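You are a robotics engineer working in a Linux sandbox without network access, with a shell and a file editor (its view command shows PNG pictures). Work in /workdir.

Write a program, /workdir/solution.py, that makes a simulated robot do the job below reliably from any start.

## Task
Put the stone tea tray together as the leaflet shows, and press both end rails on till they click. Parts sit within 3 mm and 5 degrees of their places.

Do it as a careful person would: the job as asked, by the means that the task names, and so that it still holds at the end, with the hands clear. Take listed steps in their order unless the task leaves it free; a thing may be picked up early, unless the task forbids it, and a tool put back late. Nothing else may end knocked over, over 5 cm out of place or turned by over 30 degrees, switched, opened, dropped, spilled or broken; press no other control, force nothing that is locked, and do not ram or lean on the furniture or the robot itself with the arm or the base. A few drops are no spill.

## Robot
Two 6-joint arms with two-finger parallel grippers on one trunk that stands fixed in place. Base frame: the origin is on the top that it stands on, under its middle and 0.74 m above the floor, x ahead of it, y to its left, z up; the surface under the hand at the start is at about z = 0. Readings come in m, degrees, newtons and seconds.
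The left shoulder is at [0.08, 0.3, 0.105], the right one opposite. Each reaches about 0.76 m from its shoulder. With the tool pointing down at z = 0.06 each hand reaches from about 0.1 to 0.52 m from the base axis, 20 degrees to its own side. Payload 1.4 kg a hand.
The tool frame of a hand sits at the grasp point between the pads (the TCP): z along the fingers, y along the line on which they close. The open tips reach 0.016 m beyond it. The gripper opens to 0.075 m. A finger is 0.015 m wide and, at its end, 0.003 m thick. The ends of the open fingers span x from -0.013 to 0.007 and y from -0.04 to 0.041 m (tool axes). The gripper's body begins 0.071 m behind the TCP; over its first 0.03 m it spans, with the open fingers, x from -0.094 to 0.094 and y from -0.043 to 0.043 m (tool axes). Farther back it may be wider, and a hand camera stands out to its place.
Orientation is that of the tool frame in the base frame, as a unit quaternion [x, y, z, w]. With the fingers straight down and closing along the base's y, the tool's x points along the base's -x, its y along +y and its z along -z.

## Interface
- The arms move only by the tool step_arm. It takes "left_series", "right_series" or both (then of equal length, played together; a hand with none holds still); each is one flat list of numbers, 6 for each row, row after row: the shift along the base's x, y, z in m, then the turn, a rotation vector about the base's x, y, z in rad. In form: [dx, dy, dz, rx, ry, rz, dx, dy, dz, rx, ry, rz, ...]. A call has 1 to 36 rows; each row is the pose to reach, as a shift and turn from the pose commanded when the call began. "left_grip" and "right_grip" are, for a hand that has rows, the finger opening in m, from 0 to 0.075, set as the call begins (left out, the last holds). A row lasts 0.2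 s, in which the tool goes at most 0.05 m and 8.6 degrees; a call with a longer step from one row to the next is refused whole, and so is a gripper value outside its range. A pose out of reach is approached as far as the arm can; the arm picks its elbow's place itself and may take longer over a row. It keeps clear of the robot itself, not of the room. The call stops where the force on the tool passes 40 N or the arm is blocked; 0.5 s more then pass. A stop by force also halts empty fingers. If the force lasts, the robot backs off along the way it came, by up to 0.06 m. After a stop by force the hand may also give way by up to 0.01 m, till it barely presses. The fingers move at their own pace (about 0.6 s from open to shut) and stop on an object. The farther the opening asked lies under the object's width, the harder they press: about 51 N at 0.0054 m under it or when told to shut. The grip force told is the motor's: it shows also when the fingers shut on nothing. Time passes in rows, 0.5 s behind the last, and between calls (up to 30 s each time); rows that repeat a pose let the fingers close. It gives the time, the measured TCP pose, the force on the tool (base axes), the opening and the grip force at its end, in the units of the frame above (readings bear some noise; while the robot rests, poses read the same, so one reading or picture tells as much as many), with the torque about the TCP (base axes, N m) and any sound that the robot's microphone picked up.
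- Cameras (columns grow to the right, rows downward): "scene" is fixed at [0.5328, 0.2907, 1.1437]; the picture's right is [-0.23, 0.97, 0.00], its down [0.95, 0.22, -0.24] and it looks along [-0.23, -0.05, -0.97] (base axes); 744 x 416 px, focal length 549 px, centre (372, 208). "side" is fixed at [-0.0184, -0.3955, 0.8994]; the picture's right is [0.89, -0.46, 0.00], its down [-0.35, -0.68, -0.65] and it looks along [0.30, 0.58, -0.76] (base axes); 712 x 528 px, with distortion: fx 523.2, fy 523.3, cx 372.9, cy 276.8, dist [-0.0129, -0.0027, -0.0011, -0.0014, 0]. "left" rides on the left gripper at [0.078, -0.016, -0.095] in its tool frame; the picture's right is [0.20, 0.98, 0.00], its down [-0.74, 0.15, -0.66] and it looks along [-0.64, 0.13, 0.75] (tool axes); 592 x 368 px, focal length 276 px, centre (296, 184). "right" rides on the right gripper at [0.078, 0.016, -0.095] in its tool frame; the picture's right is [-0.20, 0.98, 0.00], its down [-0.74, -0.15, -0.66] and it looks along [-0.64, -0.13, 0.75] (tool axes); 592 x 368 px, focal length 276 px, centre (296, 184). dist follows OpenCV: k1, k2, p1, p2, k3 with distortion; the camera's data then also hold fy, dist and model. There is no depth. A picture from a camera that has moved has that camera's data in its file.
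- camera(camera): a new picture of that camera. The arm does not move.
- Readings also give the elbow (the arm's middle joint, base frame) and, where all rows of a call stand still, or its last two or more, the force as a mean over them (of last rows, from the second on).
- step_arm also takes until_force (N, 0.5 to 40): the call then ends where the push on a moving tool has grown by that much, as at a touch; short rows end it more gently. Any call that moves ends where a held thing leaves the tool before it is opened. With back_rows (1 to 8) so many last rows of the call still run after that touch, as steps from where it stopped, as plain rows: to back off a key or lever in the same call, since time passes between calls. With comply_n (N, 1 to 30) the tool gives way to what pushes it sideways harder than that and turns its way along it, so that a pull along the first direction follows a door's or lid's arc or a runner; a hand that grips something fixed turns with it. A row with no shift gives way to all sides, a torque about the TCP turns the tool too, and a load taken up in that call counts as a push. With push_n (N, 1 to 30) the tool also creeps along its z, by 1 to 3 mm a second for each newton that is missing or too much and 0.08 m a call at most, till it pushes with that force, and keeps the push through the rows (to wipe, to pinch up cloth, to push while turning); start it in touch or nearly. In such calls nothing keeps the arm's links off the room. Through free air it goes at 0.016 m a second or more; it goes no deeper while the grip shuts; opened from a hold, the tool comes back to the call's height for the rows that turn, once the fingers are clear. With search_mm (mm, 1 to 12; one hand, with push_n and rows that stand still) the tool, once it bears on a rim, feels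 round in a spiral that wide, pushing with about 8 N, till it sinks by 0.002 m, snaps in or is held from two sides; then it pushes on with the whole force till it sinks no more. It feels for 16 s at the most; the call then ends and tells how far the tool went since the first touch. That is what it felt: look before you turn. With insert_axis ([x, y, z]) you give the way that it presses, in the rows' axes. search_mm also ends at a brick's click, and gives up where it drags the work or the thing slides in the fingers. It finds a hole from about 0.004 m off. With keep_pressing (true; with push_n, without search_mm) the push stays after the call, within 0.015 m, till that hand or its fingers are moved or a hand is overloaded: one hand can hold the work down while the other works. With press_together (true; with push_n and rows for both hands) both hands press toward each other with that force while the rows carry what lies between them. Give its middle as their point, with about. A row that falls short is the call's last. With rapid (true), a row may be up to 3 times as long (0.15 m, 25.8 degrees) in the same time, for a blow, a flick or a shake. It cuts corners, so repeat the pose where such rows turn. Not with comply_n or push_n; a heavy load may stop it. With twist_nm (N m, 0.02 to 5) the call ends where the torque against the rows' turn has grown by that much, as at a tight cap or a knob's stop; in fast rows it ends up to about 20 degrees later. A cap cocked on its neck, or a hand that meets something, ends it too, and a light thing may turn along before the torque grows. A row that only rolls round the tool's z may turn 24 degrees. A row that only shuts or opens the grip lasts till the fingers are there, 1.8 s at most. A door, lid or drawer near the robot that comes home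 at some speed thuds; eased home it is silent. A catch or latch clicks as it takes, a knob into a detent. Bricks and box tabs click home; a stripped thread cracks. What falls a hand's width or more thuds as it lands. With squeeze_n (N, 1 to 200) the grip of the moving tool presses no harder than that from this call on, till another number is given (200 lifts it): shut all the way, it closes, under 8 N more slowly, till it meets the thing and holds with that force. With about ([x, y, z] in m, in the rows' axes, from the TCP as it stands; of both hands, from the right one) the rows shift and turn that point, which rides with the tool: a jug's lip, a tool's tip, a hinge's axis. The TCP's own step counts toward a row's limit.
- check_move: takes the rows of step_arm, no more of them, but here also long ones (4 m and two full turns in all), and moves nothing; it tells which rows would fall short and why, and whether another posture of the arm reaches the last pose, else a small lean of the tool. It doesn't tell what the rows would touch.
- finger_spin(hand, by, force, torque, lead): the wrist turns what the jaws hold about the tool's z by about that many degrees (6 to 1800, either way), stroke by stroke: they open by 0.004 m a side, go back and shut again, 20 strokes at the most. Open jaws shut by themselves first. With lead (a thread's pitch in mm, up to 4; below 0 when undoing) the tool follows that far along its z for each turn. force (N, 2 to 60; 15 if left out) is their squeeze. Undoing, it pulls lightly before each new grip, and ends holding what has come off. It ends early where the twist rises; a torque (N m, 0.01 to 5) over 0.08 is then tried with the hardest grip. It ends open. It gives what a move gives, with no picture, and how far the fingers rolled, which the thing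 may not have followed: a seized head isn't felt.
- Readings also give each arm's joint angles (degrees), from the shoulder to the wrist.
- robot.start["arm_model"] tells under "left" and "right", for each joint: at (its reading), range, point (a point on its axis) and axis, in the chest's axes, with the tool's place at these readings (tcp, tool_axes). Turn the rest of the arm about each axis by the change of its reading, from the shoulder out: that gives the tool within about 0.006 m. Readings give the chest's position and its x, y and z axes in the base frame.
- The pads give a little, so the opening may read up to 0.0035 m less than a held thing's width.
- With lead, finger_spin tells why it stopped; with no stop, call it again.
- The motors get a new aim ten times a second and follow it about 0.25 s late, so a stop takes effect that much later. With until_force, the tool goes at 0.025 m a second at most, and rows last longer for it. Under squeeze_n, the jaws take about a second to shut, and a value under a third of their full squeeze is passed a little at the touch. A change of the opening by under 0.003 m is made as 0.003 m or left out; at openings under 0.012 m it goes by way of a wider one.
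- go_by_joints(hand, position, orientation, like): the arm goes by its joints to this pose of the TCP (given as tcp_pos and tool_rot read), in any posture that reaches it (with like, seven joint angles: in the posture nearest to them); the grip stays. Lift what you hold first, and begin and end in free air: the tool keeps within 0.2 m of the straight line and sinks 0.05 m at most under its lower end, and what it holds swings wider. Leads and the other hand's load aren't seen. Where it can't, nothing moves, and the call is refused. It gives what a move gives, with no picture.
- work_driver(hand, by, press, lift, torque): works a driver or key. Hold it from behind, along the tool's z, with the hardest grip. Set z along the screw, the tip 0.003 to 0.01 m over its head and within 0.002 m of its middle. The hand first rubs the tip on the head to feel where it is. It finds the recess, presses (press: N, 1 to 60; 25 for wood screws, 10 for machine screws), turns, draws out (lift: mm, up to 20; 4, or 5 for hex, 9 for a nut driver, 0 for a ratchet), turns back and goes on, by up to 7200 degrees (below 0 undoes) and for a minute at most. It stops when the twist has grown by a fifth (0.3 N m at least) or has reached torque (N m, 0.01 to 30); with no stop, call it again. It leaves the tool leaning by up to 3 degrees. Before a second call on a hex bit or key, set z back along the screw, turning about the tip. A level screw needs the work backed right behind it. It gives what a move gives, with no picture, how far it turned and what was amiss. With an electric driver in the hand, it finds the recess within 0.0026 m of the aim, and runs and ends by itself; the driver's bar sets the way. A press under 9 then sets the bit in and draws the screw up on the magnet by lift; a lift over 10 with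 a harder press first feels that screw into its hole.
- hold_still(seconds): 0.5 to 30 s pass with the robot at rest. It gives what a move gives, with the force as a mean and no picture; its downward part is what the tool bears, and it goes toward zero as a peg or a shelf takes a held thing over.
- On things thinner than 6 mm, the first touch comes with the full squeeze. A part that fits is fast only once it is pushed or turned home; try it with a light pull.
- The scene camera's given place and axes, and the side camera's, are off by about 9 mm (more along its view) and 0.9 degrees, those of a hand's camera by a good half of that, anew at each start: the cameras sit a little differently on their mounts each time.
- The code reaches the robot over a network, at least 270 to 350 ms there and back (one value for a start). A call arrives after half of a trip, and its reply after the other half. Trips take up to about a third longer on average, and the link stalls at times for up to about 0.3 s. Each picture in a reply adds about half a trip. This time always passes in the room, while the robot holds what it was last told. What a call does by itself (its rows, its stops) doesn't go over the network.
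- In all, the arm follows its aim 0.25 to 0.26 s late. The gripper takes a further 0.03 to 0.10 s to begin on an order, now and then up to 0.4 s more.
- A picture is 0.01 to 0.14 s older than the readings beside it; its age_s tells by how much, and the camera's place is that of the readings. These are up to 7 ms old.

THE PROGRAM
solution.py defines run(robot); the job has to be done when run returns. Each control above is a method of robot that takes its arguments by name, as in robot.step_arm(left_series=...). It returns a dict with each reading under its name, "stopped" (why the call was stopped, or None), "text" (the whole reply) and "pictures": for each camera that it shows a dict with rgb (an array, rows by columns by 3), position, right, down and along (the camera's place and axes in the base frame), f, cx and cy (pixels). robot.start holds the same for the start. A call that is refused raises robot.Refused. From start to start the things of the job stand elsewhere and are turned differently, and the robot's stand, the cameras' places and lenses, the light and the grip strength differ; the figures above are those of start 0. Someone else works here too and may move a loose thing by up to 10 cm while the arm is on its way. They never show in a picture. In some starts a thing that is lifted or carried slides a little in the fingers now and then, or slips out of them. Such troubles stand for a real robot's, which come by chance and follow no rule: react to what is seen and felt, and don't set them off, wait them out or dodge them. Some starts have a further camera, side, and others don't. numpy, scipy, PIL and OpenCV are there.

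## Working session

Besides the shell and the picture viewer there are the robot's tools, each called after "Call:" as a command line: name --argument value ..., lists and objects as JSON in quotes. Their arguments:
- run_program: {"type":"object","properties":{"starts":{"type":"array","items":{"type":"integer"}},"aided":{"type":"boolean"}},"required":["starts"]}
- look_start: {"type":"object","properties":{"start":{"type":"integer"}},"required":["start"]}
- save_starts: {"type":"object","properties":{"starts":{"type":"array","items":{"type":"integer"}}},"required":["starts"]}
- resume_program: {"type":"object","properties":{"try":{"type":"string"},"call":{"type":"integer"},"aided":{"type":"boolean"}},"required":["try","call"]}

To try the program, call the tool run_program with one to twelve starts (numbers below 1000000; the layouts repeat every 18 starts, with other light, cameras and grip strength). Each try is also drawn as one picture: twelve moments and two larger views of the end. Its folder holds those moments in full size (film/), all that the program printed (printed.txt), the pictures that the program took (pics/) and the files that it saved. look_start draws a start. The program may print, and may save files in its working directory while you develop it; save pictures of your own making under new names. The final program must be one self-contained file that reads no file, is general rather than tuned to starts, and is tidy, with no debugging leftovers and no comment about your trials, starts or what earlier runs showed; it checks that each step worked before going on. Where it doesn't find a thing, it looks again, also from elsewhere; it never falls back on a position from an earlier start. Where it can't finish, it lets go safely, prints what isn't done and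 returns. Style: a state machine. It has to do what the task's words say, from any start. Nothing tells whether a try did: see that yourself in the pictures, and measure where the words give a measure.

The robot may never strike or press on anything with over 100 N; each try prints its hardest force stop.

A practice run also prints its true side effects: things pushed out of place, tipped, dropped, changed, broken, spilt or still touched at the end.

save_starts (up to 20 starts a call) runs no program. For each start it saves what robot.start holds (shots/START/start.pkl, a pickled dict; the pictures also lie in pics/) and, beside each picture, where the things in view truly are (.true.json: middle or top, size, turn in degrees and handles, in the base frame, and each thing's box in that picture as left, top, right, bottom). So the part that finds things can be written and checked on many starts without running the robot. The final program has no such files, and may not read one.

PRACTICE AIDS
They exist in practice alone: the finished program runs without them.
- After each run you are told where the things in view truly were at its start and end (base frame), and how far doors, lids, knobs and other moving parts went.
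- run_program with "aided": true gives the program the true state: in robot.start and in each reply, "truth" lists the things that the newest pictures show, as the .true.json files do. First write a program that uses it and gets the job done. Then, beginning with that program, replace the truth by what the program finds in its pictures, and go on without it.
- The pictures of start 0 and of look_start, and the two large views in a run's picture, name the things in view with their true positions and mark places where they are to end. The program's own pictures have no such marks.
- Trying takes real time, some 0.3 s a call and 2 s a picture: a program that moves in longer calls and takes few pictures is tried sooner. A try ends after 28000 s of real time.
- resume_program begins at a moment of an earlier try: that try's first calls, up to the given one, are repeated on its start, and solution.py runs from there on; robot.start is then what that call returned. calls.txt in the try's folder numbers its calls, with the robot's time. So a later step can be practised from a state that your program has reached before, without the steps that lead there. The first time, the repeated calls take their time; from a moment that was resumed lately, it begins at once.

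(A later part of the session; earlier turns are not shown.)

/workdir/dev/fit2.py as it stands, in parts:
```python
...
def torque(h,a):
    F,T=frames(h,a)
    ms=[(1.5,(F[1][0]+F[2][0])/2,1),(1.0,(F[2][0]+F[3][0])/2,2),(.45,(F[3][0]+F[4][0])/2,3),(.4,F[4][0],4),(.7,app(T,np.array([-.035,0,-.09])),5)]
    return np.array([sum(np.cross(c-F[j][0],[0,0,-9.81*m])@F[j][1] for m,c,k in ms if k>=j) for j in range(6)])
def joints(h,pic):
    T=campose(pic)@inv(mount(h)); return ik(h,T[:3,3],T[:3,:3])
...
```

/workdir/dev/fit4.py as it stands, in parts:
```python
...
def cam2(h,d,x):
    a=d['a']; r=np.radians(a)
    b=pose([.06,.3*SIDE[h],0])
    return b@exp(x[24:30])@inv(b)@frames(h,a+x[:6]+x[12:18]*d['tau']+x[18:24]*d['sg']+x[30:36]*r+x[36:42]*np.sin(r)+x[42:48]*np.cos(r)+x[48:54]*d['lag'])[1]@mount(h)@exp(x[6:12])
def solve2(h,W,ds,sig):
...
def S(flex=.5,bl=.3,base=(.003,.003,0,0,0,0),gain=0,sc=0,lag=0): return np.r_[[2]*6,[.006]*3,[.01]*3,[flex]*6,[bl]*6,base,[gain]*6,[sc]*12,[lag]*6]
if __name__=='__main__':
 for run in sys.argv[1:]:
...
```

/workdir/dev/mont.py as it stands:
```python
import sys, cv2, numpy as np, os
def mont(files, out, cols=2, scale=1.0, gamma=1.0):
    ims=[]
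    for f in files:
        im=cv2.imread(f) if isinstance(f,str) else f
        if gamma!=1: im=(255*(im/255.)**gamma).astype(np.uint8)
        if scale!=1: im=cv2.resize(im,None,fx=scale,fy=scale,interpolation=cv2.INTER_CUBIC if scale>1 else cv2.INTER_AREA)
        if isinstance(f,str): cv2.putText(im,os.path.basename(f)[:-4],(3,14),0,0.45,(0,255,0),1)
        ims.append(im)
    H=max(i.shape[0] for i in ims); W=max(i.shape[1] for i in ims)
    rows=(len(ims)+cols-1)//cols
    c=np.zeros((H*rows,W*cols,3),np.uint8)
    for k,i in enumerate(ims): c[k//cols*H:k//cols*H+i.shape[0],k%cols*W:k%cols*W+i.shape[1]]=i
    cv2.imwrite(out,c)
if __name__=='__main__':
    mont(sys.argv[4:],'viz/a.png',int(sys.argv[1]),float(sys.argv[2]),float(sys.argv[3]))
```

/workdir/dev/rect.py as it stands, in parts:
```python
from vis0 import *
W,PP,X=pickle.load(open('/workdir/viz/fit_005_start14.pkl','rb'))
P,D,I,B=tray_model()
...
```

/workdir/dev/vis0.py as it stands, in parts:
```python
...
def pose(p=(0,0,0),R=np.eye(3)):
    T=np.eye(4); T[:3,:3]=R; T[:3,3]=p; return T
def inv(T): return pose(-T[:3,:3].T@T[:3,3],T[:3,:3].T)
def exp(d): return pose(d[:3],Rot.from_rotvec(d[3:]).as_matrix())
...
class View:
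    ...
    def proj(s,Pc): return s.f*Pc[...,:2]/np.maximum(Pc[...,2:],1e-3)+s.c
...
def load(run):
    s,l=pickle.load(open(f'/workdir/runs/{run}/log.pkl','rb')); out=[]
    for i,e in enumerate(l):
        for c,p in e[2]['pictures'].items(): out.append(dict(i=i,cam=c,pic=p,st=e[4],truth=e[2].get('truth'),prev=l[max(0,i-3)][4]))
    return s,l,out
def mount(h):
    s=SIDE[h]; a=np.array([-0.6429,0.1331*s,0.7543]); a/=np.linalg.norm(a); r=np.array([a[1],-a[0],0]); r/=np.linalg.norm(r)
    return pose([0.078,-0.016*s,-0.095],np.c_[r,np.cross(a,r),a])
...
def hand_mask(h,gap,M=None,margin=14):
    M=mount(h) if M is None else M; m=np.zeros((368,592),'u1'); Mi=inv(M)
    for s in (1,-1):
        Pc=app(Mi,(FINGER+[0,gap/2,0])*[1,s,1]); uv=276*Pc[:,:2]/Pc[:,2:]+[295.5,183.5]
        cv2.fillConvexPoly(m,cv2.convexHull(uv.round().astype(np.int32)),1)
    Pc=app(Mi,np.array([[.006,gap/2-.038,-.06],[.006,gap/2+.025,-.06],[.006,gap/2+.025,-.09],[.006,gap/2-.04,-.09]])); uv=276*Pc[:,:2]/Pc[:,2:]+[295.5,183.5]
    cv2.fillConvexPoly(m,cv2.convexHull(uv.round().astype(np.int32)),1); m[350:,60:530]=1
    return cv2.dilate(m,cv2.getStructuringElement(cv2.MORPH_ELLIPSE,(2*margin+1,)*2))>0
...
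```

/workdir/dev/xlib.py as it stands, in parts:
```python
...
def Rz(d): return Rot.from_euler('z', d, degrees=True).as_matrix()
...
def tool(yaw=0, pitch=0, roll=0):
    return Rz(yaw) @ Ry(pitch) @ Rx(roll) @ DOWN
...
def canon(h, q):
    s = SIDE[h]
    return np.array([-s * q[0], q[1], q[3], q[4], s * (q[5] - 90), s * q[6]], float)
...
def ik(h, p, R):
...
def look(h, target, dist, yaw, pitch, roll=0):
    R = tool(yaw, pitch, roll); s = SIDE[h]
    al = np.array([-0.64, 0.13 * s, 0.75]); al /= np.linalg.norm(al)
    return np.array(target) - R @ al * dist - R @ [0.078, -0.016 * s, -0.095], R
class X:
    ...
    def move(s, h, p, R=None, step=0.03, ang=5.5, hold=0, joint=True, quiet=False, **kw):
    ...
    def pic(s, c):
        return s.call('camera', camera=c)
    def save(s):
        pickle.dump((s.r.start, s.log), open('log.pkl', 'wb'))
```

```bash
cd /workdir/dev && cat > an1.py <<'EOF'
from vis0 import *
s,l,_=load('006_start14'); h='left'
a0=None
for i,e in enumerate(l):
    st=e[4]; c=ik(h,*e[5][h]); q=canon(h,st['left_joint angles']); 
    if a0 is None: a0=c
    if i<34: 
        if i%2==0 or i<10: print(i,round((c-a0)[0],2),(q-a0).round(1),(q-c).round(1),st['left_force'])
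    elif i<52: print(i,(q-c).round(1),((st['left_tcp_pos']-e[5][h][0])*1000).round(1),st['time'])
    elif i>56 and i%2: print(i,(e[5][h][0]*1000).round(1),(np.array(st['left_tcp_pos'])*1000).round(1),(q-c).round(1),st['left_force'])
EOF
python3 an1.py
```

```text
0 0.0 [ 0.2  0.7 -0.2  0.1 -0.2  0.3] [ 0.2  0.7 -0.2  0.1 -0.2  0.3] [-0.6, -0.1, -0.1]
1 -0.0 [ 0.2  0.7 -0.2  0.1 -0.2  0.3] [ 0.2  0.7 -0.2  0.1 -0.2  0.3] [1.6, -1.8, 0.5]
2 0.25 [ 0.2  0.7 -0.1  0.3  0.   0.3] [-0.1  0.4  0.2  0.1 -0.2  0.1] [-0.6, -0.3, -0.1]
3 0.5 [ 0.4  0.7 -0.1  0.2  0.3  0.5] [-0.1  0.2  0.4 -0.3 -0.2  0. ] [-0.2, -1.0, 0.2]
4 0.75 [ 0.5  0.7 -0.3  0.7  0.3  0.6] [-0.3 -0.1  0.5 -0.  -0.5 -0.1] [-1.2, 0.1, -0.5]
5 1.0 [ 0.8  0.7 -0.5  0.9  0.6  0.7] [-0.2 -0.3  0.5 -0.1 -0.4 -0.3] [-2.3, 1.2, -1.3]
6 1.25 [ 1.1  0.7 -0.7  1.   0.6  0.9] [-0.2 -0.6  0.6 -0.2 -0.7 -0.3] [-1.0, 0.7, 0.2]
7 1.5 [ 1.3  1.2 -1.3  1.6  1.2  1.1] [-0.2 -0.3  0.2  0.1 -0.3 -0.4] [-2.4, 0.6, -0.6]
8 1.75 [ 1.6  1.2 -1.3  1.4  1.4  1.4] [-0.2 -0.6  0.5 -0.3 -0.3 -0.3] [-0.8, -0.3, -0.3]
9 2.0 [ 1.8  1.5 -1.5  1.8  1.8  1.8] [-0.2 -0.5  0.5 -0.2 -0.2 -0.2] [-2.0, 1.2, 0.3]
10 1.75 [ 1.7  1.5 -1.5  1.7  1.7  1.8] [-0.1 -0.3  0.3 -0.  -0.1  0.1] [-1.6, 0.9, -0.3]
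12 1.25 [ 1.5  1.5 -1.6  1.6  1.5  1.5] [ 0.2  0.2 -0.3  0.4  0.3  0.3] [-0.3, 0.4, 0.7]
14 0.75 [ 0.8  1.4 -1.   0.7  1.4  1. ] [ 0.   0.6 -0.2 -0.   0.7  0.3] [1.7, -1.2, 0.6]
16 0.25 [ 0.5  1.2 -0.6  0.4  0.6  0.3] [ 0.2  0.9 -0.3  0.2  0.3  0.1] [1.7, -0.6, 0.2]
18 -0.25 [-0.1  0.5  0.1 -0.3  0.3  0. ] [ 0.1  0.7 -0.1 -0.   0.5  0.3] [0.1, 0.8, 0.1]
20 -0.75 [-0.5  0.2  0.3 -0.7 -0.2 -0.5] [ 0.2  0.9 -0.4  0.1  0.5  0.3] [1.0, 0.0, -0.1]
22 -1.25 [-0.9 -0.3  0.8 -0.9 -1.1 -1.4] [ 0.3  0.9 -0.4  0.4  0.2 -0.1] [0.6, -1.2, -0.2]
24 -1.75 [-1.6 -0.8  1.3 -1.4 -1.5 -1.5] [ 0.1  0.9 -0.4  0.4  0.2  0.3] [2.6, -0.8, 0.9]
26 -1.75 [-1.7 -1.4  1.8 -1.6 -1.6 -1.9] [ 0.   0.3  0.1  0.2  0.1 -0.1] [-1.3, 1.2, -0.2]
28 -1.25 [-1.5 -1.4  1.6 -1.3 -1.4 -1.5] [-0.3 -0.2  0.4 -0.  -0.2 -0.2] [-0.1, -0.4, -0.3]
30 -0.75 [-1.  -1.3  1.3 -1.1 -1.2 -0.9] [-0.3 -0.6  0.6 -0.3 -0.5 -0.1] [-1.6, 0.3, -0.4]
32 -0.25 [-0.5 -0.6  0.3 -0.1 -0.6 -0.5] [-0.3 -0.4  0.1  0.2 -0.3 -0.2] [-0.6, -0.1, 0.3]
34 [-0.1 -0.6  0.3 -0.2 -0.4 -0.3] [-1.2 -1.7  1.9] 43.5
35 [-0.3 -0.2  0.3  0.3 -0.1 -0.3] [-2.7 -0.6 -0.1] 44.6
36 [-0.1  0.2  0.1 -0.1  0.1 -0.1] [-0.4 -0.2 -2. ] 50.3
37 [-0.  -0.6 -0.4 -0.4 -0.   0.3] [ 2.4 -1.2  4.4] 51.4
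38 [-0.1  0.1 -0.1 -0.1  0.2  0.1] [ 0.5 -0.4 -0.1] 57.0
39 [-0.3  0.7 -0.2  0.3  0.2 -0.4] [-0.3 -1.1 -3.1] 58.2
40 [-0.   0.1 -0.2  0.4  0.1  0. ] [-0.2  0.2  0.7] 63.9
41 [ 0.3 -0.4  0.5  0.1  0.4  0.1] [-0.8  3.2  0.9] 65.0
42 [-0.   0.1 -0.   0.2  0.1  0. ] [-0.2  0.4 -0.5] 70.7
43 [-0.4  0.3 -0.4 -0.2  0.1  0.1] [ 1.  -3.2 -0.1] 71.7
44 [-0.   0.2 -0.1 -0.  -0.1  0.1] [ 0.  -0.5 -0.9] 77.4
45 [-0.1  0.2  0.4  0.3  0.2  0.1] [-2.4  1.3 -2.5] 78.5
46 [-0.1  0.1  0.1 -0.   0.1  0.1] [-0.5 -0.3 -0.8] 84.2
47 [ 0.1 -0.5 -0.3  0.1 -0.  -0. ] [1.3 0.2 4.7] 85.4
48 [-0.1  0.2 -0.1 -0.1  0.1 -0. ] [ 1.  -0.7 -0.5] 91.0
49 [-0.1  1.2  0.1  0.   0.1 -0.4] [-0.6  0.7 -6.8] 92.2
50 [-0.1  0.2  0.1 -0.2  0.1  0.1] [-0.3 -0.3 -1.6] 97.8
51 [-0.  -0.  -0.1  0.3 -0.1  0.2] [-1.  -0.1  0.9] 99.4
57 [200. 520.  24.] [199.9 522.   27.2] [-0.1 -0.4 -0.3  0.2  0.5 -0.3] [-0.4, 0.1, -0.2]
59 [200. 520.  20.] [199.6 521.8  24. ] [-0.1 -0.5 -0.4  0.4  0.5 -0.3] [-0.1, -0.1, 0.2]
61 [200. 520.  16.] [200.  522.3  20. ] [-0.1 -0.4 -0.4  0.4  0.5 -0.2] [0.2, 0.9, 0.8]
63 [200. 520.  12.] [200.4 522.4  17.7] [-0.1 -0.6 -0.8  0.8  0.5 -0.2] [0.6, 0.1, 2.5]
65 [200. 520.   8.] [200.6 522.5  17.4] [-0.1 -1.  -1.2  1.6  0.5 -0.2] [0.0, 0.7, 6.9]
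67 [200. 520.   4.] [200.3 522.5  17.1] [-0.1 -1.4 -1.7  2.4  0.5 -0.2] [0.2, 0.8, 9.6]
69 [200. 520.  -0.] [200.2 522.5  16.9] [-0.1 -1.8 -2.1  3.3  0.5 -0.2] [2.3, 0.5, 13.7]
71 [200. 520.  -4.] [200.2 522.6  16.6] [-0.1 -2.2 -2.5  4.1  0.5 -0.2] [1.8, 0.8, 15.3]
73 [200. 520.  -8.] [200.2 522.6  16.4] [-0.1 -2.6 -2.9  4.9  0.5 -0.2] [0.9, 0.8, 18.3]
75 [200. 520.  50.] [198.3 518.7  47.3] [-0.2  0.5  0.3  0.   0.5 -0.1] [0.4, -0.7, -1.3]
77 [199.3 520.8  18.3] [199.8 520.4  18.3] [ 0.1 -0.1  0.  -0.1 -0.3  0.1] [0.4, -0.1, 0.6]
79 [199.3 520.8  18.3] [200.4 521.3  16.8] [ 0.1 -0.1  0.4 -0.9 -0.3  0.1] [0.8, 0.3, 14.6]
```

```bash
cd /workdir/dev && cat > getx.py <<'EOF'
from fit4 import *
W,PP,X=pickle.load(open('/workdir/viz/fit_005_start14.pkl','rb'))
out={}
for h in X:
    x,r,sd=solve2(h,W,[p for p in PP if p['cam']==h],S(base=[.003]*3+[.01,.01,0])); out[h]=[round(float(v),5) for v in x]
open('cal14.py','w').write('CAL='+repr(out)+'\n')
EOF
python3 getx.py; cd ..; python3 - <<'EOF'
import re
v=open('dev/vis0.py').read(); f=open('dev/fit2.py').read(); g=open('dev/fit4.py').read()
def fn(src,n): return re.search(r'^def %s\(.*?(?=^\S)'%n,src,re.S|re.M).group(0)
open('dev/xcal.py','w').write(''.join(fn(v,n) for n in 'pose inv exp log app mount'.split())+fn(f,'frames')+fn(f,'torque')+fn(g,'cam2')+open('dev/cal14.py').read()+'''
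def true_tool(h,a):
    x=np.array(CAL[h]); return cam2(h,dict(a=a,tau=torque(h,a),sg=np.zeros(6),lag=np.zeros(6)),x)@inv(mount(h)@exp(x[6:12]))
def aim(h,p,R):
    G=pose(p,R); T=G
    for _ in range(4):
        a=ik(h,T[:3,3],T[:3,:3])
        if a is None: return p,R
        T=T@inv(true_tool(h,a))@G
    return T[:3,3],T[:3,:3]
''')
EOF
cat > dev/x1.py <<'EOF'
def run(robot):
    x = X(robot); L='left'; Rr='right'
    def go(h,p,R,**k): return x.move(h,*aim(h,np.array(p),R),quiet=True,**k)
    def view(h,t,d,yaw,pitch):
        if go(h,*look(h,t,d,yaw,pitch)): x.pic(h)
    def show(z):
        go(L,[0.3,0.3,0.15],tool(0,0))
        go(L,[0.3,0.06,0.15],tool(0,0)); x.pic(L)
        for t,d,yaw,p in (([.30,.06,z],.2,90,-48),([.38,.06,z],.17,80,-48),([.22,.06,z],.17,90,-48)): view(Rr,t,d,yaw,p)
        go(L,[0.3,0.06,0.17],tool(0,0,-50)); x.pic(L)
        for t,d,yaw,p in (([.30,.05,.16],.2,90,-55),([.22,.05,.16],.16,90,-55)): view(Rr,t,d,yaw,p)
        go(Rr,[0.25,-0.2,0.15],tool(60,-20))
        go(L,[0.3,0.06,0.15],tool(0,0))
    try:
        go(Rr,[0.25,-0.2,0.15],tool(60,-20))
        for t,d,yaw,p in (([.369,.374,.01],.25,0,5),([.369,.374,.01],.21,90,0),([.369,.374,.01],.21,-80,0),([.3,.374,.01],.2,30,10),([.308,.614,.01],.19,135,0),([.308,.614,.01],.19,-45,0),([.308,.614,.01],.19,45,10)): view(L,t,d,yaw,p)
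        B=np.array([.308,.614,0])
        go(L,B+[0,0,.06],tool(45),grip=.035); x.pic(L)
        go(L,B+[0,0,.02],tool(45),joint=False); x.pic(L)
        print(go(L,B+[0,0,.02],tool(45),grip=0,hold=3)['left_finger_gap']); x.pic(L)
        go(L,B+[0,0,.13],tool(45),joint=False); x.pic(L)
        show(.145)
        go(L,[0.3,0.3,0.15],tool(0,0))
        go(L,B+[0,0,.13],tool(45)); go(L,B+[0,0,.02],tool(45),joint=False); go(L,B+[0,0,.02],tool(45),grip=.05,hold=3); go(L,B+[0,0,.13],tool(45),joint=False)
        B=np.array([.131,-.033,0]); 
        go(L,[0.25,0.2,0.15],tool(-40,0))
        go(L,B+[0,0,.09],tool(-75),grip=.06); x.pic(L)
        go(L,B+[0,0,.032],tool(-75),joint=False); x.pic(L)
        print(go(L,B+[0,0,.032],tool(-75),grip=0,hold=3)['left_finger_gap']); x.pic(L)
        go(L,B+[0,0,.13],tool(-75),joint=False); x.pic(L)
        go(L,[0.25,0.2,0.15],tool(-40,0))
        show(.135)
    finally:
        x.save()
EOF
cat dev/xlib.py dev/xcal.py dev/x1.py > solution.py
```

```text
(no output)
```

Call:
run_program --starts '[14]'

```text
start 14: the program ran to its end; ended at 130 s after 69 calls; force stops 0; side effects: none; picture: runs/007_start14/film.png
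truly, at the start (base frame, m): stone tea tray middle [0.363, 0.148, 0.027], turned 177.0 degrees; drip pan middle [0.369, 0.374, 0.01], turned 2.0 degrees; notched bearer middle [0.369, 0.507, 0.01], turned 85.0 degrees; notched bearer middle [0.308, 0.614, 0.01], turned -45.0 degrees; pale slat middle [0.357, -0.11, 0.007], turned 1.0 degrees; dark slat middle [0.394, -0.195, 0.007], turned 5.0 degrees; pale slat middle [0.377, -0.021, 0.007], turned -3.0 degrees; pale slat middle [0.399, -0.384, 0.007], turned 173.0 degrees; pale slat middle [0.336, -0.148, 0.007], turned 0.0 degrees; dark slat middle [0.406, -0.24, 0.007], turned 0.0 degrees; pale slat middle [0.359, -0.285, 0.007], turned -3.0 degrees; end rail middle [0.163, 0.284, 0.015], turned -13.0 degrees; end rail middle [0.131, -0.033, 0.015], turned 15.0 degrees; rail block middle [0.163, 0.284, 0.007], turned -103.0 degrees; tea tray leaflet middle [0.643, 0.105, 0.133], turned -94.0 degrees; rail block middle [0.131, -0.033, 0.007], turned -75.0 degrees
truly, at the end (base frame, m): stone tea tray middle [0.363, 0.148, 0.027], turned 177.0 degrees; drip pan middle [0.369, 0.374, 0.01], turned 2.0 degrees; notched bearer middle [0.371, 0.504, 0.01], turned 87.0 degrees; notched bearer middle [0.33, 0.583, 0.006], turned -46.0 degrees; pale slat middle [0.357, -0.11, 0.007], turned 1.0 degrees; dark slat middle [0.394, -0.195, 0.007], turned 5.0 degrees; pale slat middle [0.377, -0.021, 0.007], turned -3.0 degrees; pale slat middle [0.399, -0.384, 0.007], turned 173.0 degrees; pale slat middle [0.336, -0.148, 0.007], turned 0.0 degrees; dark slat middle [0.406, -0.24, 0.007], turned 0.0 degrees; pale slat middle [0.359, -0.285, 0.007], turned -3.0 degrees; end rail middle [0.163, 0.284, 0.015], turned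 -13.0 degrees; end rail middle [0.131, -0.033, 0.015], turned 15.0 degrees; rail block middle [0.131, -0.033, 0.007], turned -75.0 degrees; rail block middle [0.163, 0.284, 0.007], turned -103.0 degrees; tea tray leaflet middle [0.643, 0.105, 0.133], turned -94.0 degrees
0.0113
UNREACHABLE [0.2983 0.622  0.1319] [52.4285 39.6631 48.9933 88.4205  1.1349 -5.4616]
UNREACHABLE [0.2983 0.622  0.1319] [52.4285 39.6631 48.9933 88.4205  1.1349 -5.4616]
UNREACHABLE [0.2983 0.622  0.1319] [52.4285 39.6631 48.9933 88.4205  1.1349 -5.4616]
0.0
```

```bash
cd /workdir && ls runs/007_start14/pics/*.png | xargs -n1 basename | tr '\n' ' '; F=($(ls runs/007_start14/pics/*.png | tail -n +5)); python3 dev/mont.py 3 0.9 0.75 ${F[@]:7:3} ${F[@]:11:6} ${F[@]:18:3}
```

```text
000_left.png 000_right.png 000_scene.png 000_side.png 004_left.png 006_left.png 010_left.png 013_left.png 016_left.png 019_left.png 021_left.png 024_left.png 026_left.png 029_left.png 030_left.png 034_left.png 037_right.png 039_right.png 041_right.png 044_left.png 047_right.png 049_right.png 061_left.png 063_left.png 066_left.png 068_left.png 073_left.png 075_right.png 078_right.png 080_right.png 083_left.png 085_right.png 087_right.png 
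```

View /workdir/viz/a.png

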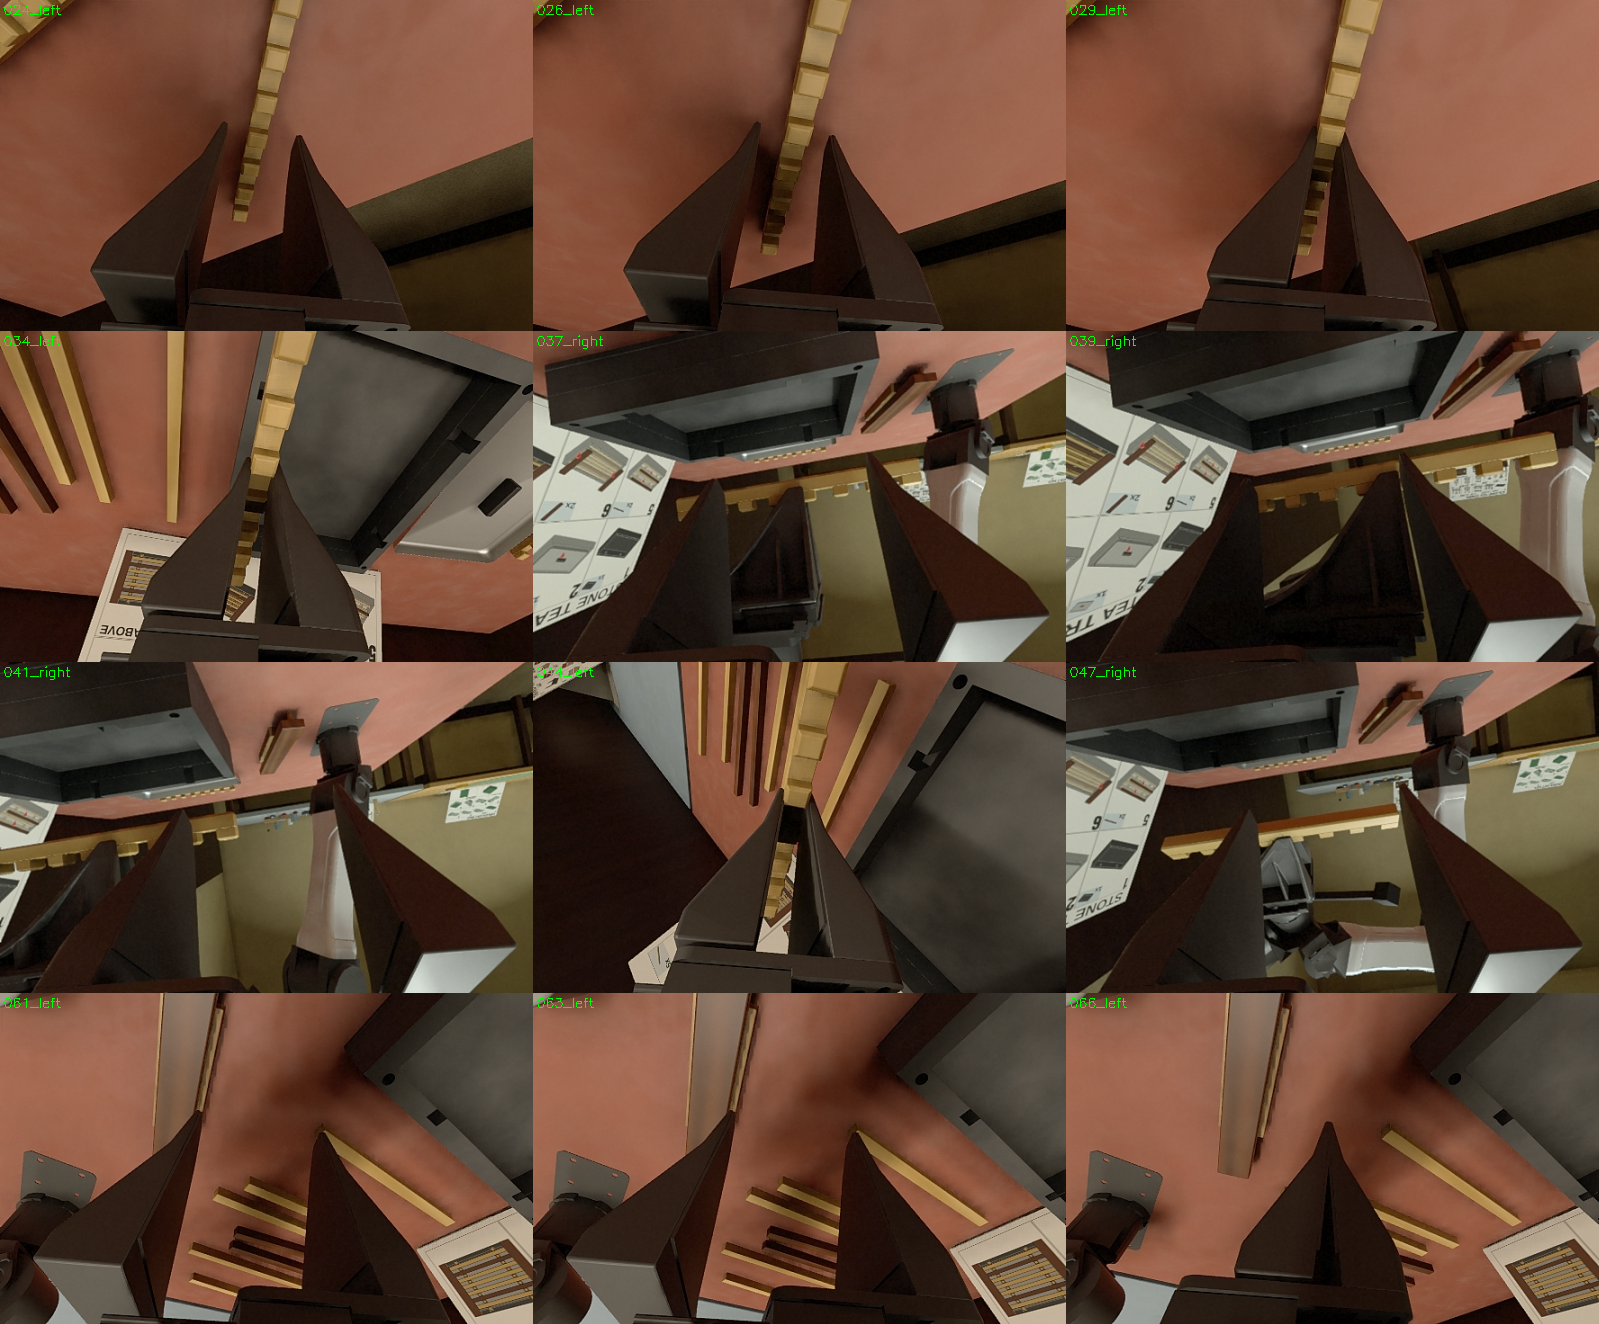

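```bash
cd /workdir/dev && python3 -c "
from vis0 import *
s,l,PP=load('007_start14')
for i,e in enumerate(l):
    for k,v in e[2].items():
        if k not in s and 'allow' not in k and k not in('taken','truth'): print(i,k,':',v, e[5]['left'][0], e[4]['left_tcp_pos'])
"; cd ..; python3 - <<'EOF'
import cv2,sys
sys.path.insert(0,'dev')
from mont import mont
r='runs/007_start14/pics/'
a=cv2.imread(r+'039_right.png')[80:330,180:580][::-1,::-1].copy()
b=cv2.imread(r+'041_right.png')[110:360,0:400][::-1,::-1].copy()
c=cv2.imread(r+'016_left.png')[60:310,100:500][::-1,::-1].copy()
d=cv2.imread(r+'049_right.png')[60:310,0:400][::-1,::-1].copy()
mont([a,b,c,d],'viz/a.png',2,2,0.7)
EOF
```

```text
19 left_mean force : [0.11, 0.13, 0.35] [0.2975 0.6226 0.0219] [0.2991, 0.6228, 0.0253]
19 right_mean force : [0.42, 0.26, 0.23] [0.2975 0.6226 0.0219] [0.2991, 0.6228, 0.0253]
27 right hand out of reach, approached as far as the arm can : row 2 (row 2: the arm would meet the other arm; short by 0.005 m and 1.0 degrees) [0.2996 0.0498 0.1532] [0.2987, 0.0505, 0.155]
41 left_mean force : [-0.89, -1.2, -0.01] [0.2975 0.6226 0.0219] [0.2985, 0.6214, 0.024]
41 right_mean force : [0.11, -0.01, -0.49] [0.2975 0.6226 0.0219] [0.2985, 0.6214, 0.024]
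43 left hand out of reach, approached as far as the arm can : row 10 (row 10: the arm would meet the other arm; short by 0.01 m and 1.0 degrees) [ 0.1234 -0.0498  0.0958] [0.1725, -0.0083, 0.1132]
45 left hand out of reach, approached as far as the arm can : row 1 (row 1: the arm would meet the other arm; short by 0.029 m and 0.0 degrees) [ 0.1227 -0.0506  0.0378] [0.1725, -0.0084, 0.1132]
47 left_mean force : [-0.21, 0.55, -0.15] [ 0.1227 -0.0506  0.0378] [0.1725, -0.0086, 0.1133]
47 right_mean force : [0.19, 0.21, -0.54] [ 0.1227 -0.0506  0.0378] [0.1725, -0.0086, 0.1133]
49 left hand out of reach, approached as far as the arm can : row 3 (row 3: joint 4 at its end (1 is at the shoulder); short by 0.012 m and 0.0 degrees) [ 0.1239 -0.0493  0.1358] [0.1733, -0.0072, 0.1753]
51 left hand out of reach, approached as far as the arm can : row 3 (row 3: joint 4 at its end (1 is at the shoulder); short by 0.009 m and 1.0 degrees) [0.2487 0.1915 0.1518] [0.227, 0.0347, 0.1799]
53 left hand out of reach, approached as far as the arm can : row 3 (row 3: joint 4 at its end (1 is at the shoulder); short by 0.011 m and 0.0 degrees) [0.2996 0.0498 0.1532] [0.2963, 0.0899, 0.1836]
```

View /workdir/viz/a.png

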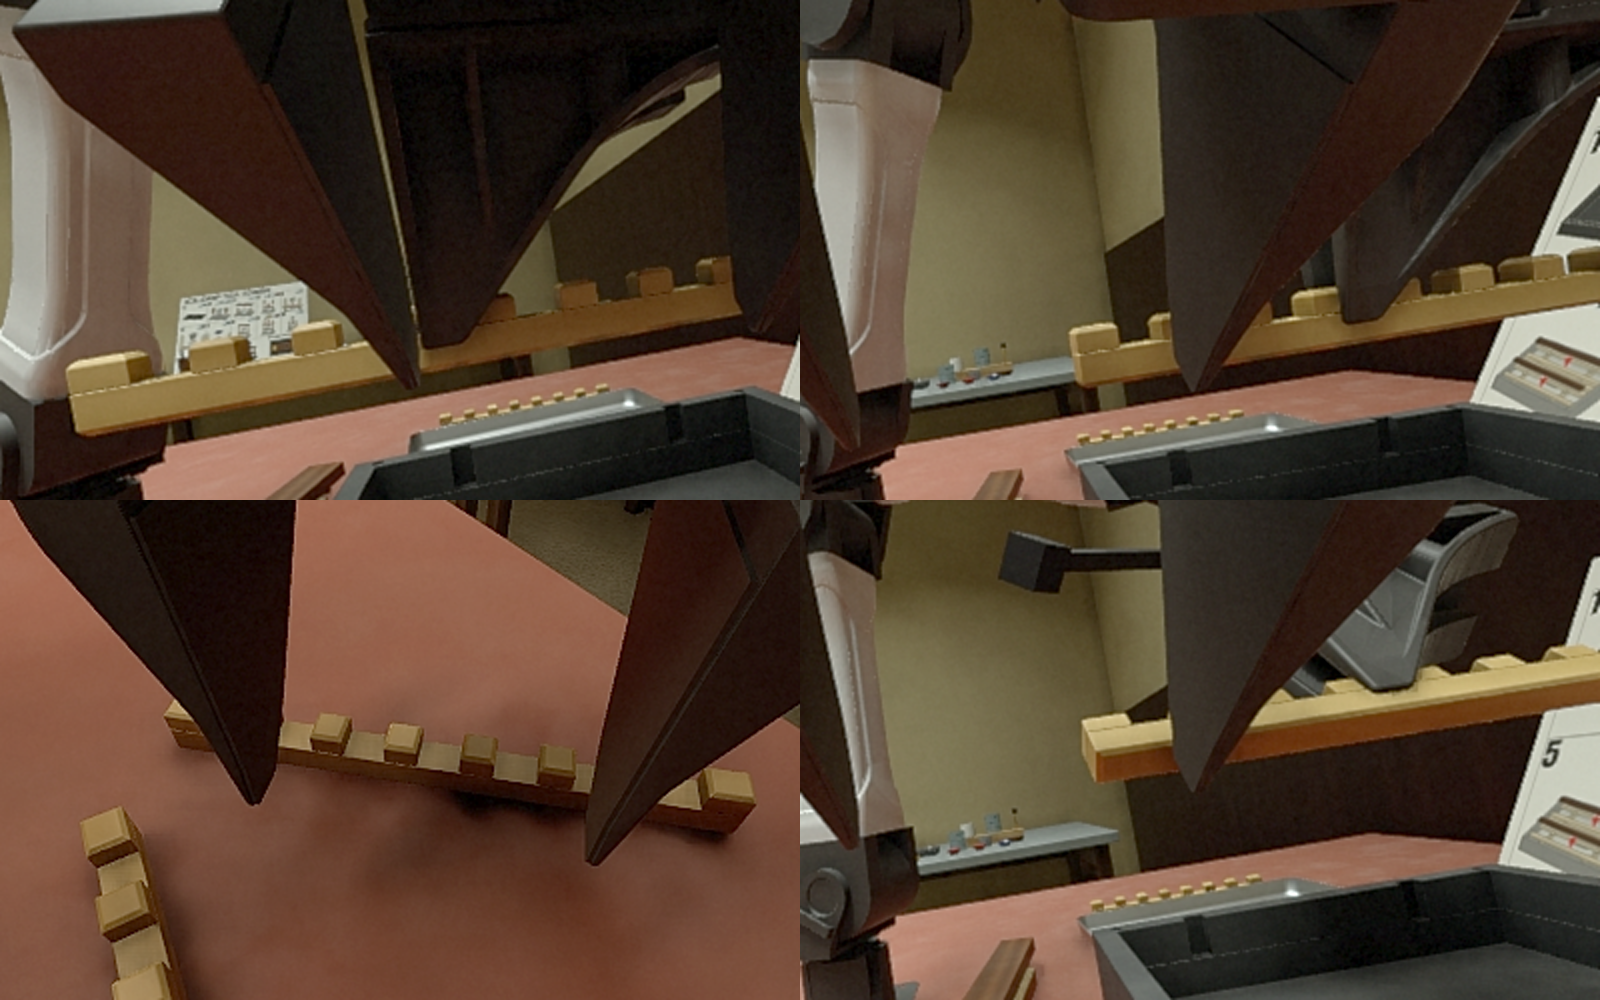

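```bash
cd /workdir && cat > dev/x1.py <<'EOF'
def run(robot):
    x = X(robot); L='left'; Rr='right'
    def go(h,p,R,**k): return x.move(h,*aim(h,np.array(p),R),quiet=True,**k)
    def view(h,t,d,yaw,pitch):
        if go(h,*look(h,t,d,yaw,pitch)): x.pic(h)
    try:
        B=np.array([.131,-.033,0]); 
        go(L,[0.25,0.2,0.15],tool(-40,0))
        go(L,B+[0,0,.09],tool(-75),grip=.06); x.pic(L)
        go(L,B+[0,0,.030],tool(-75),joint=False); x.pic(L)
        print(go(L,B+[0,0,.030],tool(-75),grip=0,hold=3)['left_finger_gap']); x.pic(L)
        go(L,B+[0,0,.13],tool(-75),joint=False); x.pic(L)
        go(L,[0.25,0.2,0.15],tool(-40,0))
        go(L,[0.3,0.08,0.15],tool(0,0)); x.pic(L)
        go(Rr,[0.25,-0.2,0.15],tool(60,-20))
        for t,d,yaw,p in (([.30,.08,.135],.22,90,-48),([.39,.08,.135],.17,80,-52),([.21,.08,.135],.17,90,-52)): view(Rr,t,d,yaw,p)
        go(L,[0.3,0.08,0.17],tool(0,0,-50)); x.pic(L)
        for t,d,yaw,p in (([.30,.07,.16],.22,90,-55),([.22,.07,.16],.16,90,-55)): view(Rr,t,d,yaw,p)
        go(Rr,[0.35,-0.3,0.13],tool(0,0))
        E=pose([.363,.148,0],Rz(177))
        go(L,[.30,.15,.12],tool(-93))
        go(L,app(E,np.array([.12,0,.09])),tool(-93)); x.pic(L)
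        go(L,app(E,np.array([.12,0,.085])),tool(-93)); x.pic(L)
    finally:
        x.save()
EOF
cat dev/xlib.py dev/xcal.py dev/x1.py > solution.py
```

```text
(no output)
```

Call:
run_program --starts '[14]'

```text
start 14: the program ran to its end; ended at 54 s after 31 calls; force stops 0; side effects: dt rail1 is still touched; picture: runs/008_start14/film.png
truly, at the start (base frame, m): stone tea tray middle [0.363, 0.148, 0.027], turned 177.0 degrees; drip pan middle [0.369, 0.374, 0.01], turned 2.0 degrees; notched bearer middle [0.369, 0.507, 0.01], turned 85.0 degrees; notched bearer middle [0.308, 0.614, 0.01], turned -45.0 degrees; pale slat middle [0.357, -0.11, 0.007], turned 1.0 degrees; dark slat middle [0.394, -0.195, 0.007], turned 5.0 degrees; pale slat middle [0.377, -0.021, 0.007], turned -3.0 degrees; pale slat middle [0.399, -0.384, 0.007], turned 173.0 degrees; pale slat middle [0.336, -0.148, 0.007], turned 0.0 degrees; dark slat middle [0.406, -0.24, 0.007], turned 0.0 degrees; pale slat middle [0.359, -0.285, 0.007], turned -3.0 degrees; end rail middle [0.163, 0.284, 0.015], turned -13.0 degrees; end rail middle [0.131, -0.033, 0.015], turned 15.0 degrees; rail block middle [0.163, 0.284, 0.007], turned -103.0 degrees; tea tray leaflet middle [0.643, 0.105, 0.133], turned -94.0 degrees; rail block middle [0.131, -0.033, 0.007], turned -75.0 degrees
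truly, at the end (base frame, m): stone tea tray middle [0.363, 0.148, 0.027], turned 177.0 degrees; drip pan middle [0.369, 0.374, 0.01], turned 2.0 degrees; notched bearer middle [0.369, 0.507, 0.01], turned 85.0 degrees; notched bearer middle [0.308, 0.614, 0.01], turned -45.0 degrees; pale slat middle [0.357, -0.11, 0.007], turned 1.0 degrees; dark slat middle [0.394, -0.195, 0.007], turned 5.0 degrees; pale slat middle [0.377, -0.021, 0.007], turned -3.0 degrees; pale slat middle [0.399, -0.384, 0.007], turned 173.0 degrees; pale slat middle [0.336, -0.148, 0.007], turned 0.0 degrees; dark slat middle [0.406, -0.24, 0.007], turned 0.0 degrees; pale slat middle [0.359, -0.285, 0.007], turned -3.0 degrees; end rail middle [0.163, 0.284, 0.015], turned -13.0 degrees; end rail middle [0.244, 0.157, 0.067], turned -3.0 degrees; rail block middle [0.163, 0.284, 0.007], turned -103.0 degrees; rail block middle [0.132, -0.033, 0.007], turned -75.0 degrees; tea tray leaflet middle [0.643, 0.105, 0.133], turned -94.0 degrees
0.0293
```

```bash
cd /workdir && F=($(ls runs/008_start14/pics/*.png | tail -n +5)); python3 dev/mont.py 3 0.9 0.7 ${F[@]:1:1} ${F[@]:3:12} 
```

```text
(no output)
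```

View /workdir/viz/a.png

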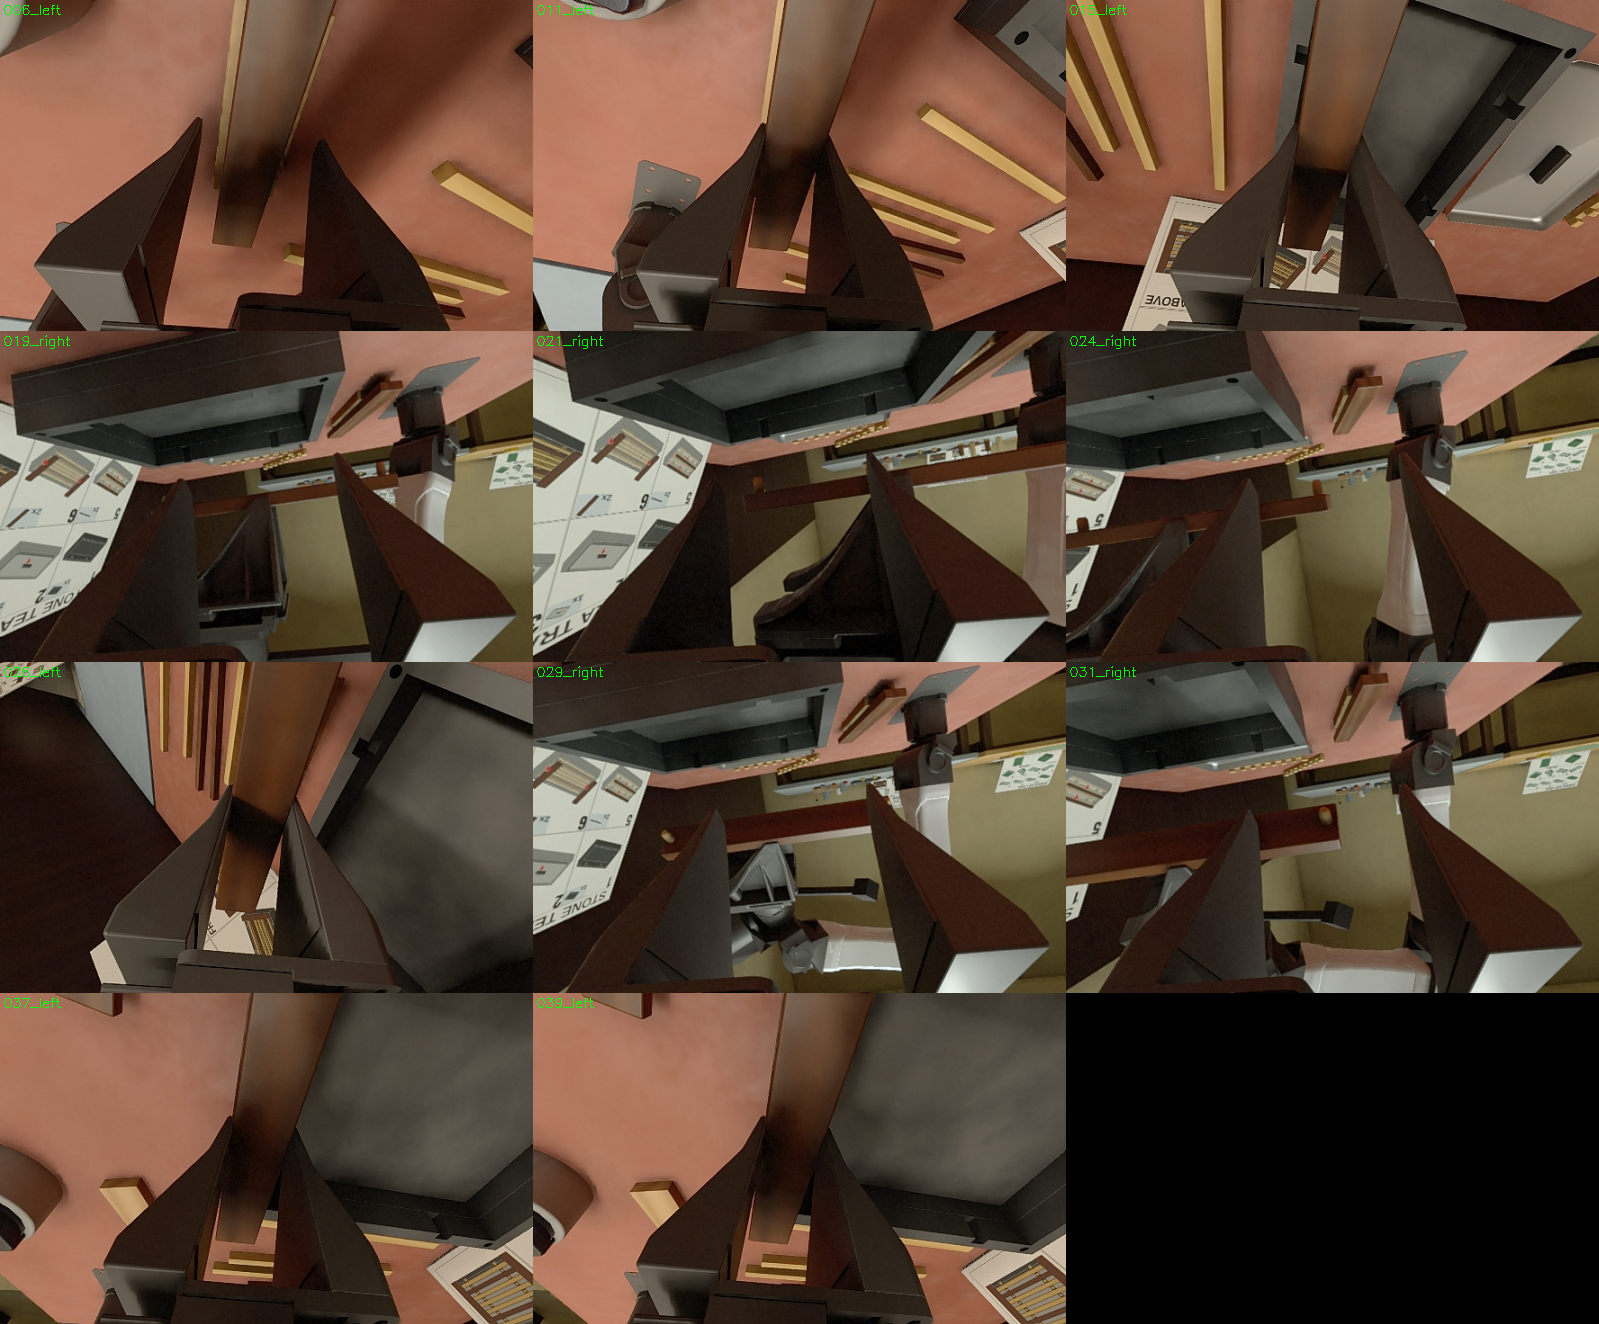

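```bash
cd /workdir/dev; stat -c '%n %y' ../runs/005_start1*/solution.py ../runs/005_start1*/log.pkl; cat > geo1.py <<'EOF'
from fit4 import *
from cal14 import CAL
def views(run):
    s,l,PP=load(run); out={}
    for p in PP:
        h=p['cam']; a=joints(h,p['pic']); p.update(a=a,tau=torque(h,a),sg=np.sign(a-canon(h,p['prev'][h+'_joint angles'])),lag=np.zeros(6))
        x=np.array(CAL[h]); p['v']=View(p['pic'],hand_mask(h,p['st'][h+'_finger_gap'],mount(h)@exp(x[6:12]),5)); p['T']=cam2(h,p,x); p['tool']=p['T']@inv(mount(h)@exp(x[6:12]))
    return PP
def ortho(ps,W,o,u,v,nu,nv,res=2e-4):
    a,b=np.meshgrid(np.arange(nu)*res,np.arange(nv)*res); G=np.array(o)+a[...,None]*np.array(u)+b[...,None]*np.array(v); ims=[]
    for p in ps:
        uv=p['v'].proj(app(inv(p['T'])@W,G)); im=cv2.remap(p['v'].rgb,uv.astype('f4'),None,cv2.INTER_CUBIC)
        im=(255*(im[...,::-1]/255)**.7).astype('u1')
        for k in range(0,nu,int(.01/res)): cv2.line(im,(k,0),(k,6),(0,255,0)); cv2.putText(im,str(round((np.dot(o,u)+k*res)*1000)),(k,16),0,.35,(0,255,0))
        for k in range(0,nv,int(.01/res)): cv2.line(im,(0,k),(6,k),(0,255,0)); cv2.putText(im,str(round((np.dot(o,v)+k*res)*1000)),(8,k+4),0,.35,(0,255,0))
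        ims.append(im)
    return ims
if __name__=='__main__':
    PP=views('007_start14')
    W=pose([.308,.614,0],Rz(45))
    ims=ortho([PP[6],PP[7]],W,(-.11,-.015,.019),(1,0,0),(0,1,0),1100,150)+ortho([PP[4]],W,(-.11,-.006,-.005),(1,0,0),(0,0,1),1100,150)
    W=pose([.369,.374,0],Rz(2))
    ims2=ortho(PP[:3],W,(-.13,-.1,.018),(1,0,0),(0,1,0),520,400,5e-4)
    ims3=ortho(PP[:4],W,(-.04,-.02,.02),(1,0,0),(0,1,0),390,200)
    pad=lambda i:np.pad(i,((0,0),(0,1560-i.shape[1]),(0,0)))
    cv2.imwrite('/workdir/viz/a.png',np.vstack([pad(i) for i in ims]+[np.hstack(ims2),np.hstack(ims3)]))
EOF
python3 geo1.py
```

```text
../runs/005_start10/solution.py 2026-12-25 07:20:30.010122215 +0000
../runs/005_start14/solution.py 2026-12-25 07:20:31.265465763 +0000
../runs/005_start10/log.pkl 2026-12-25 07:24:45.156049201 +0000
../runs/005_start14/log.pkl 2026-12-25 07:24:56.716049689 +0000
```

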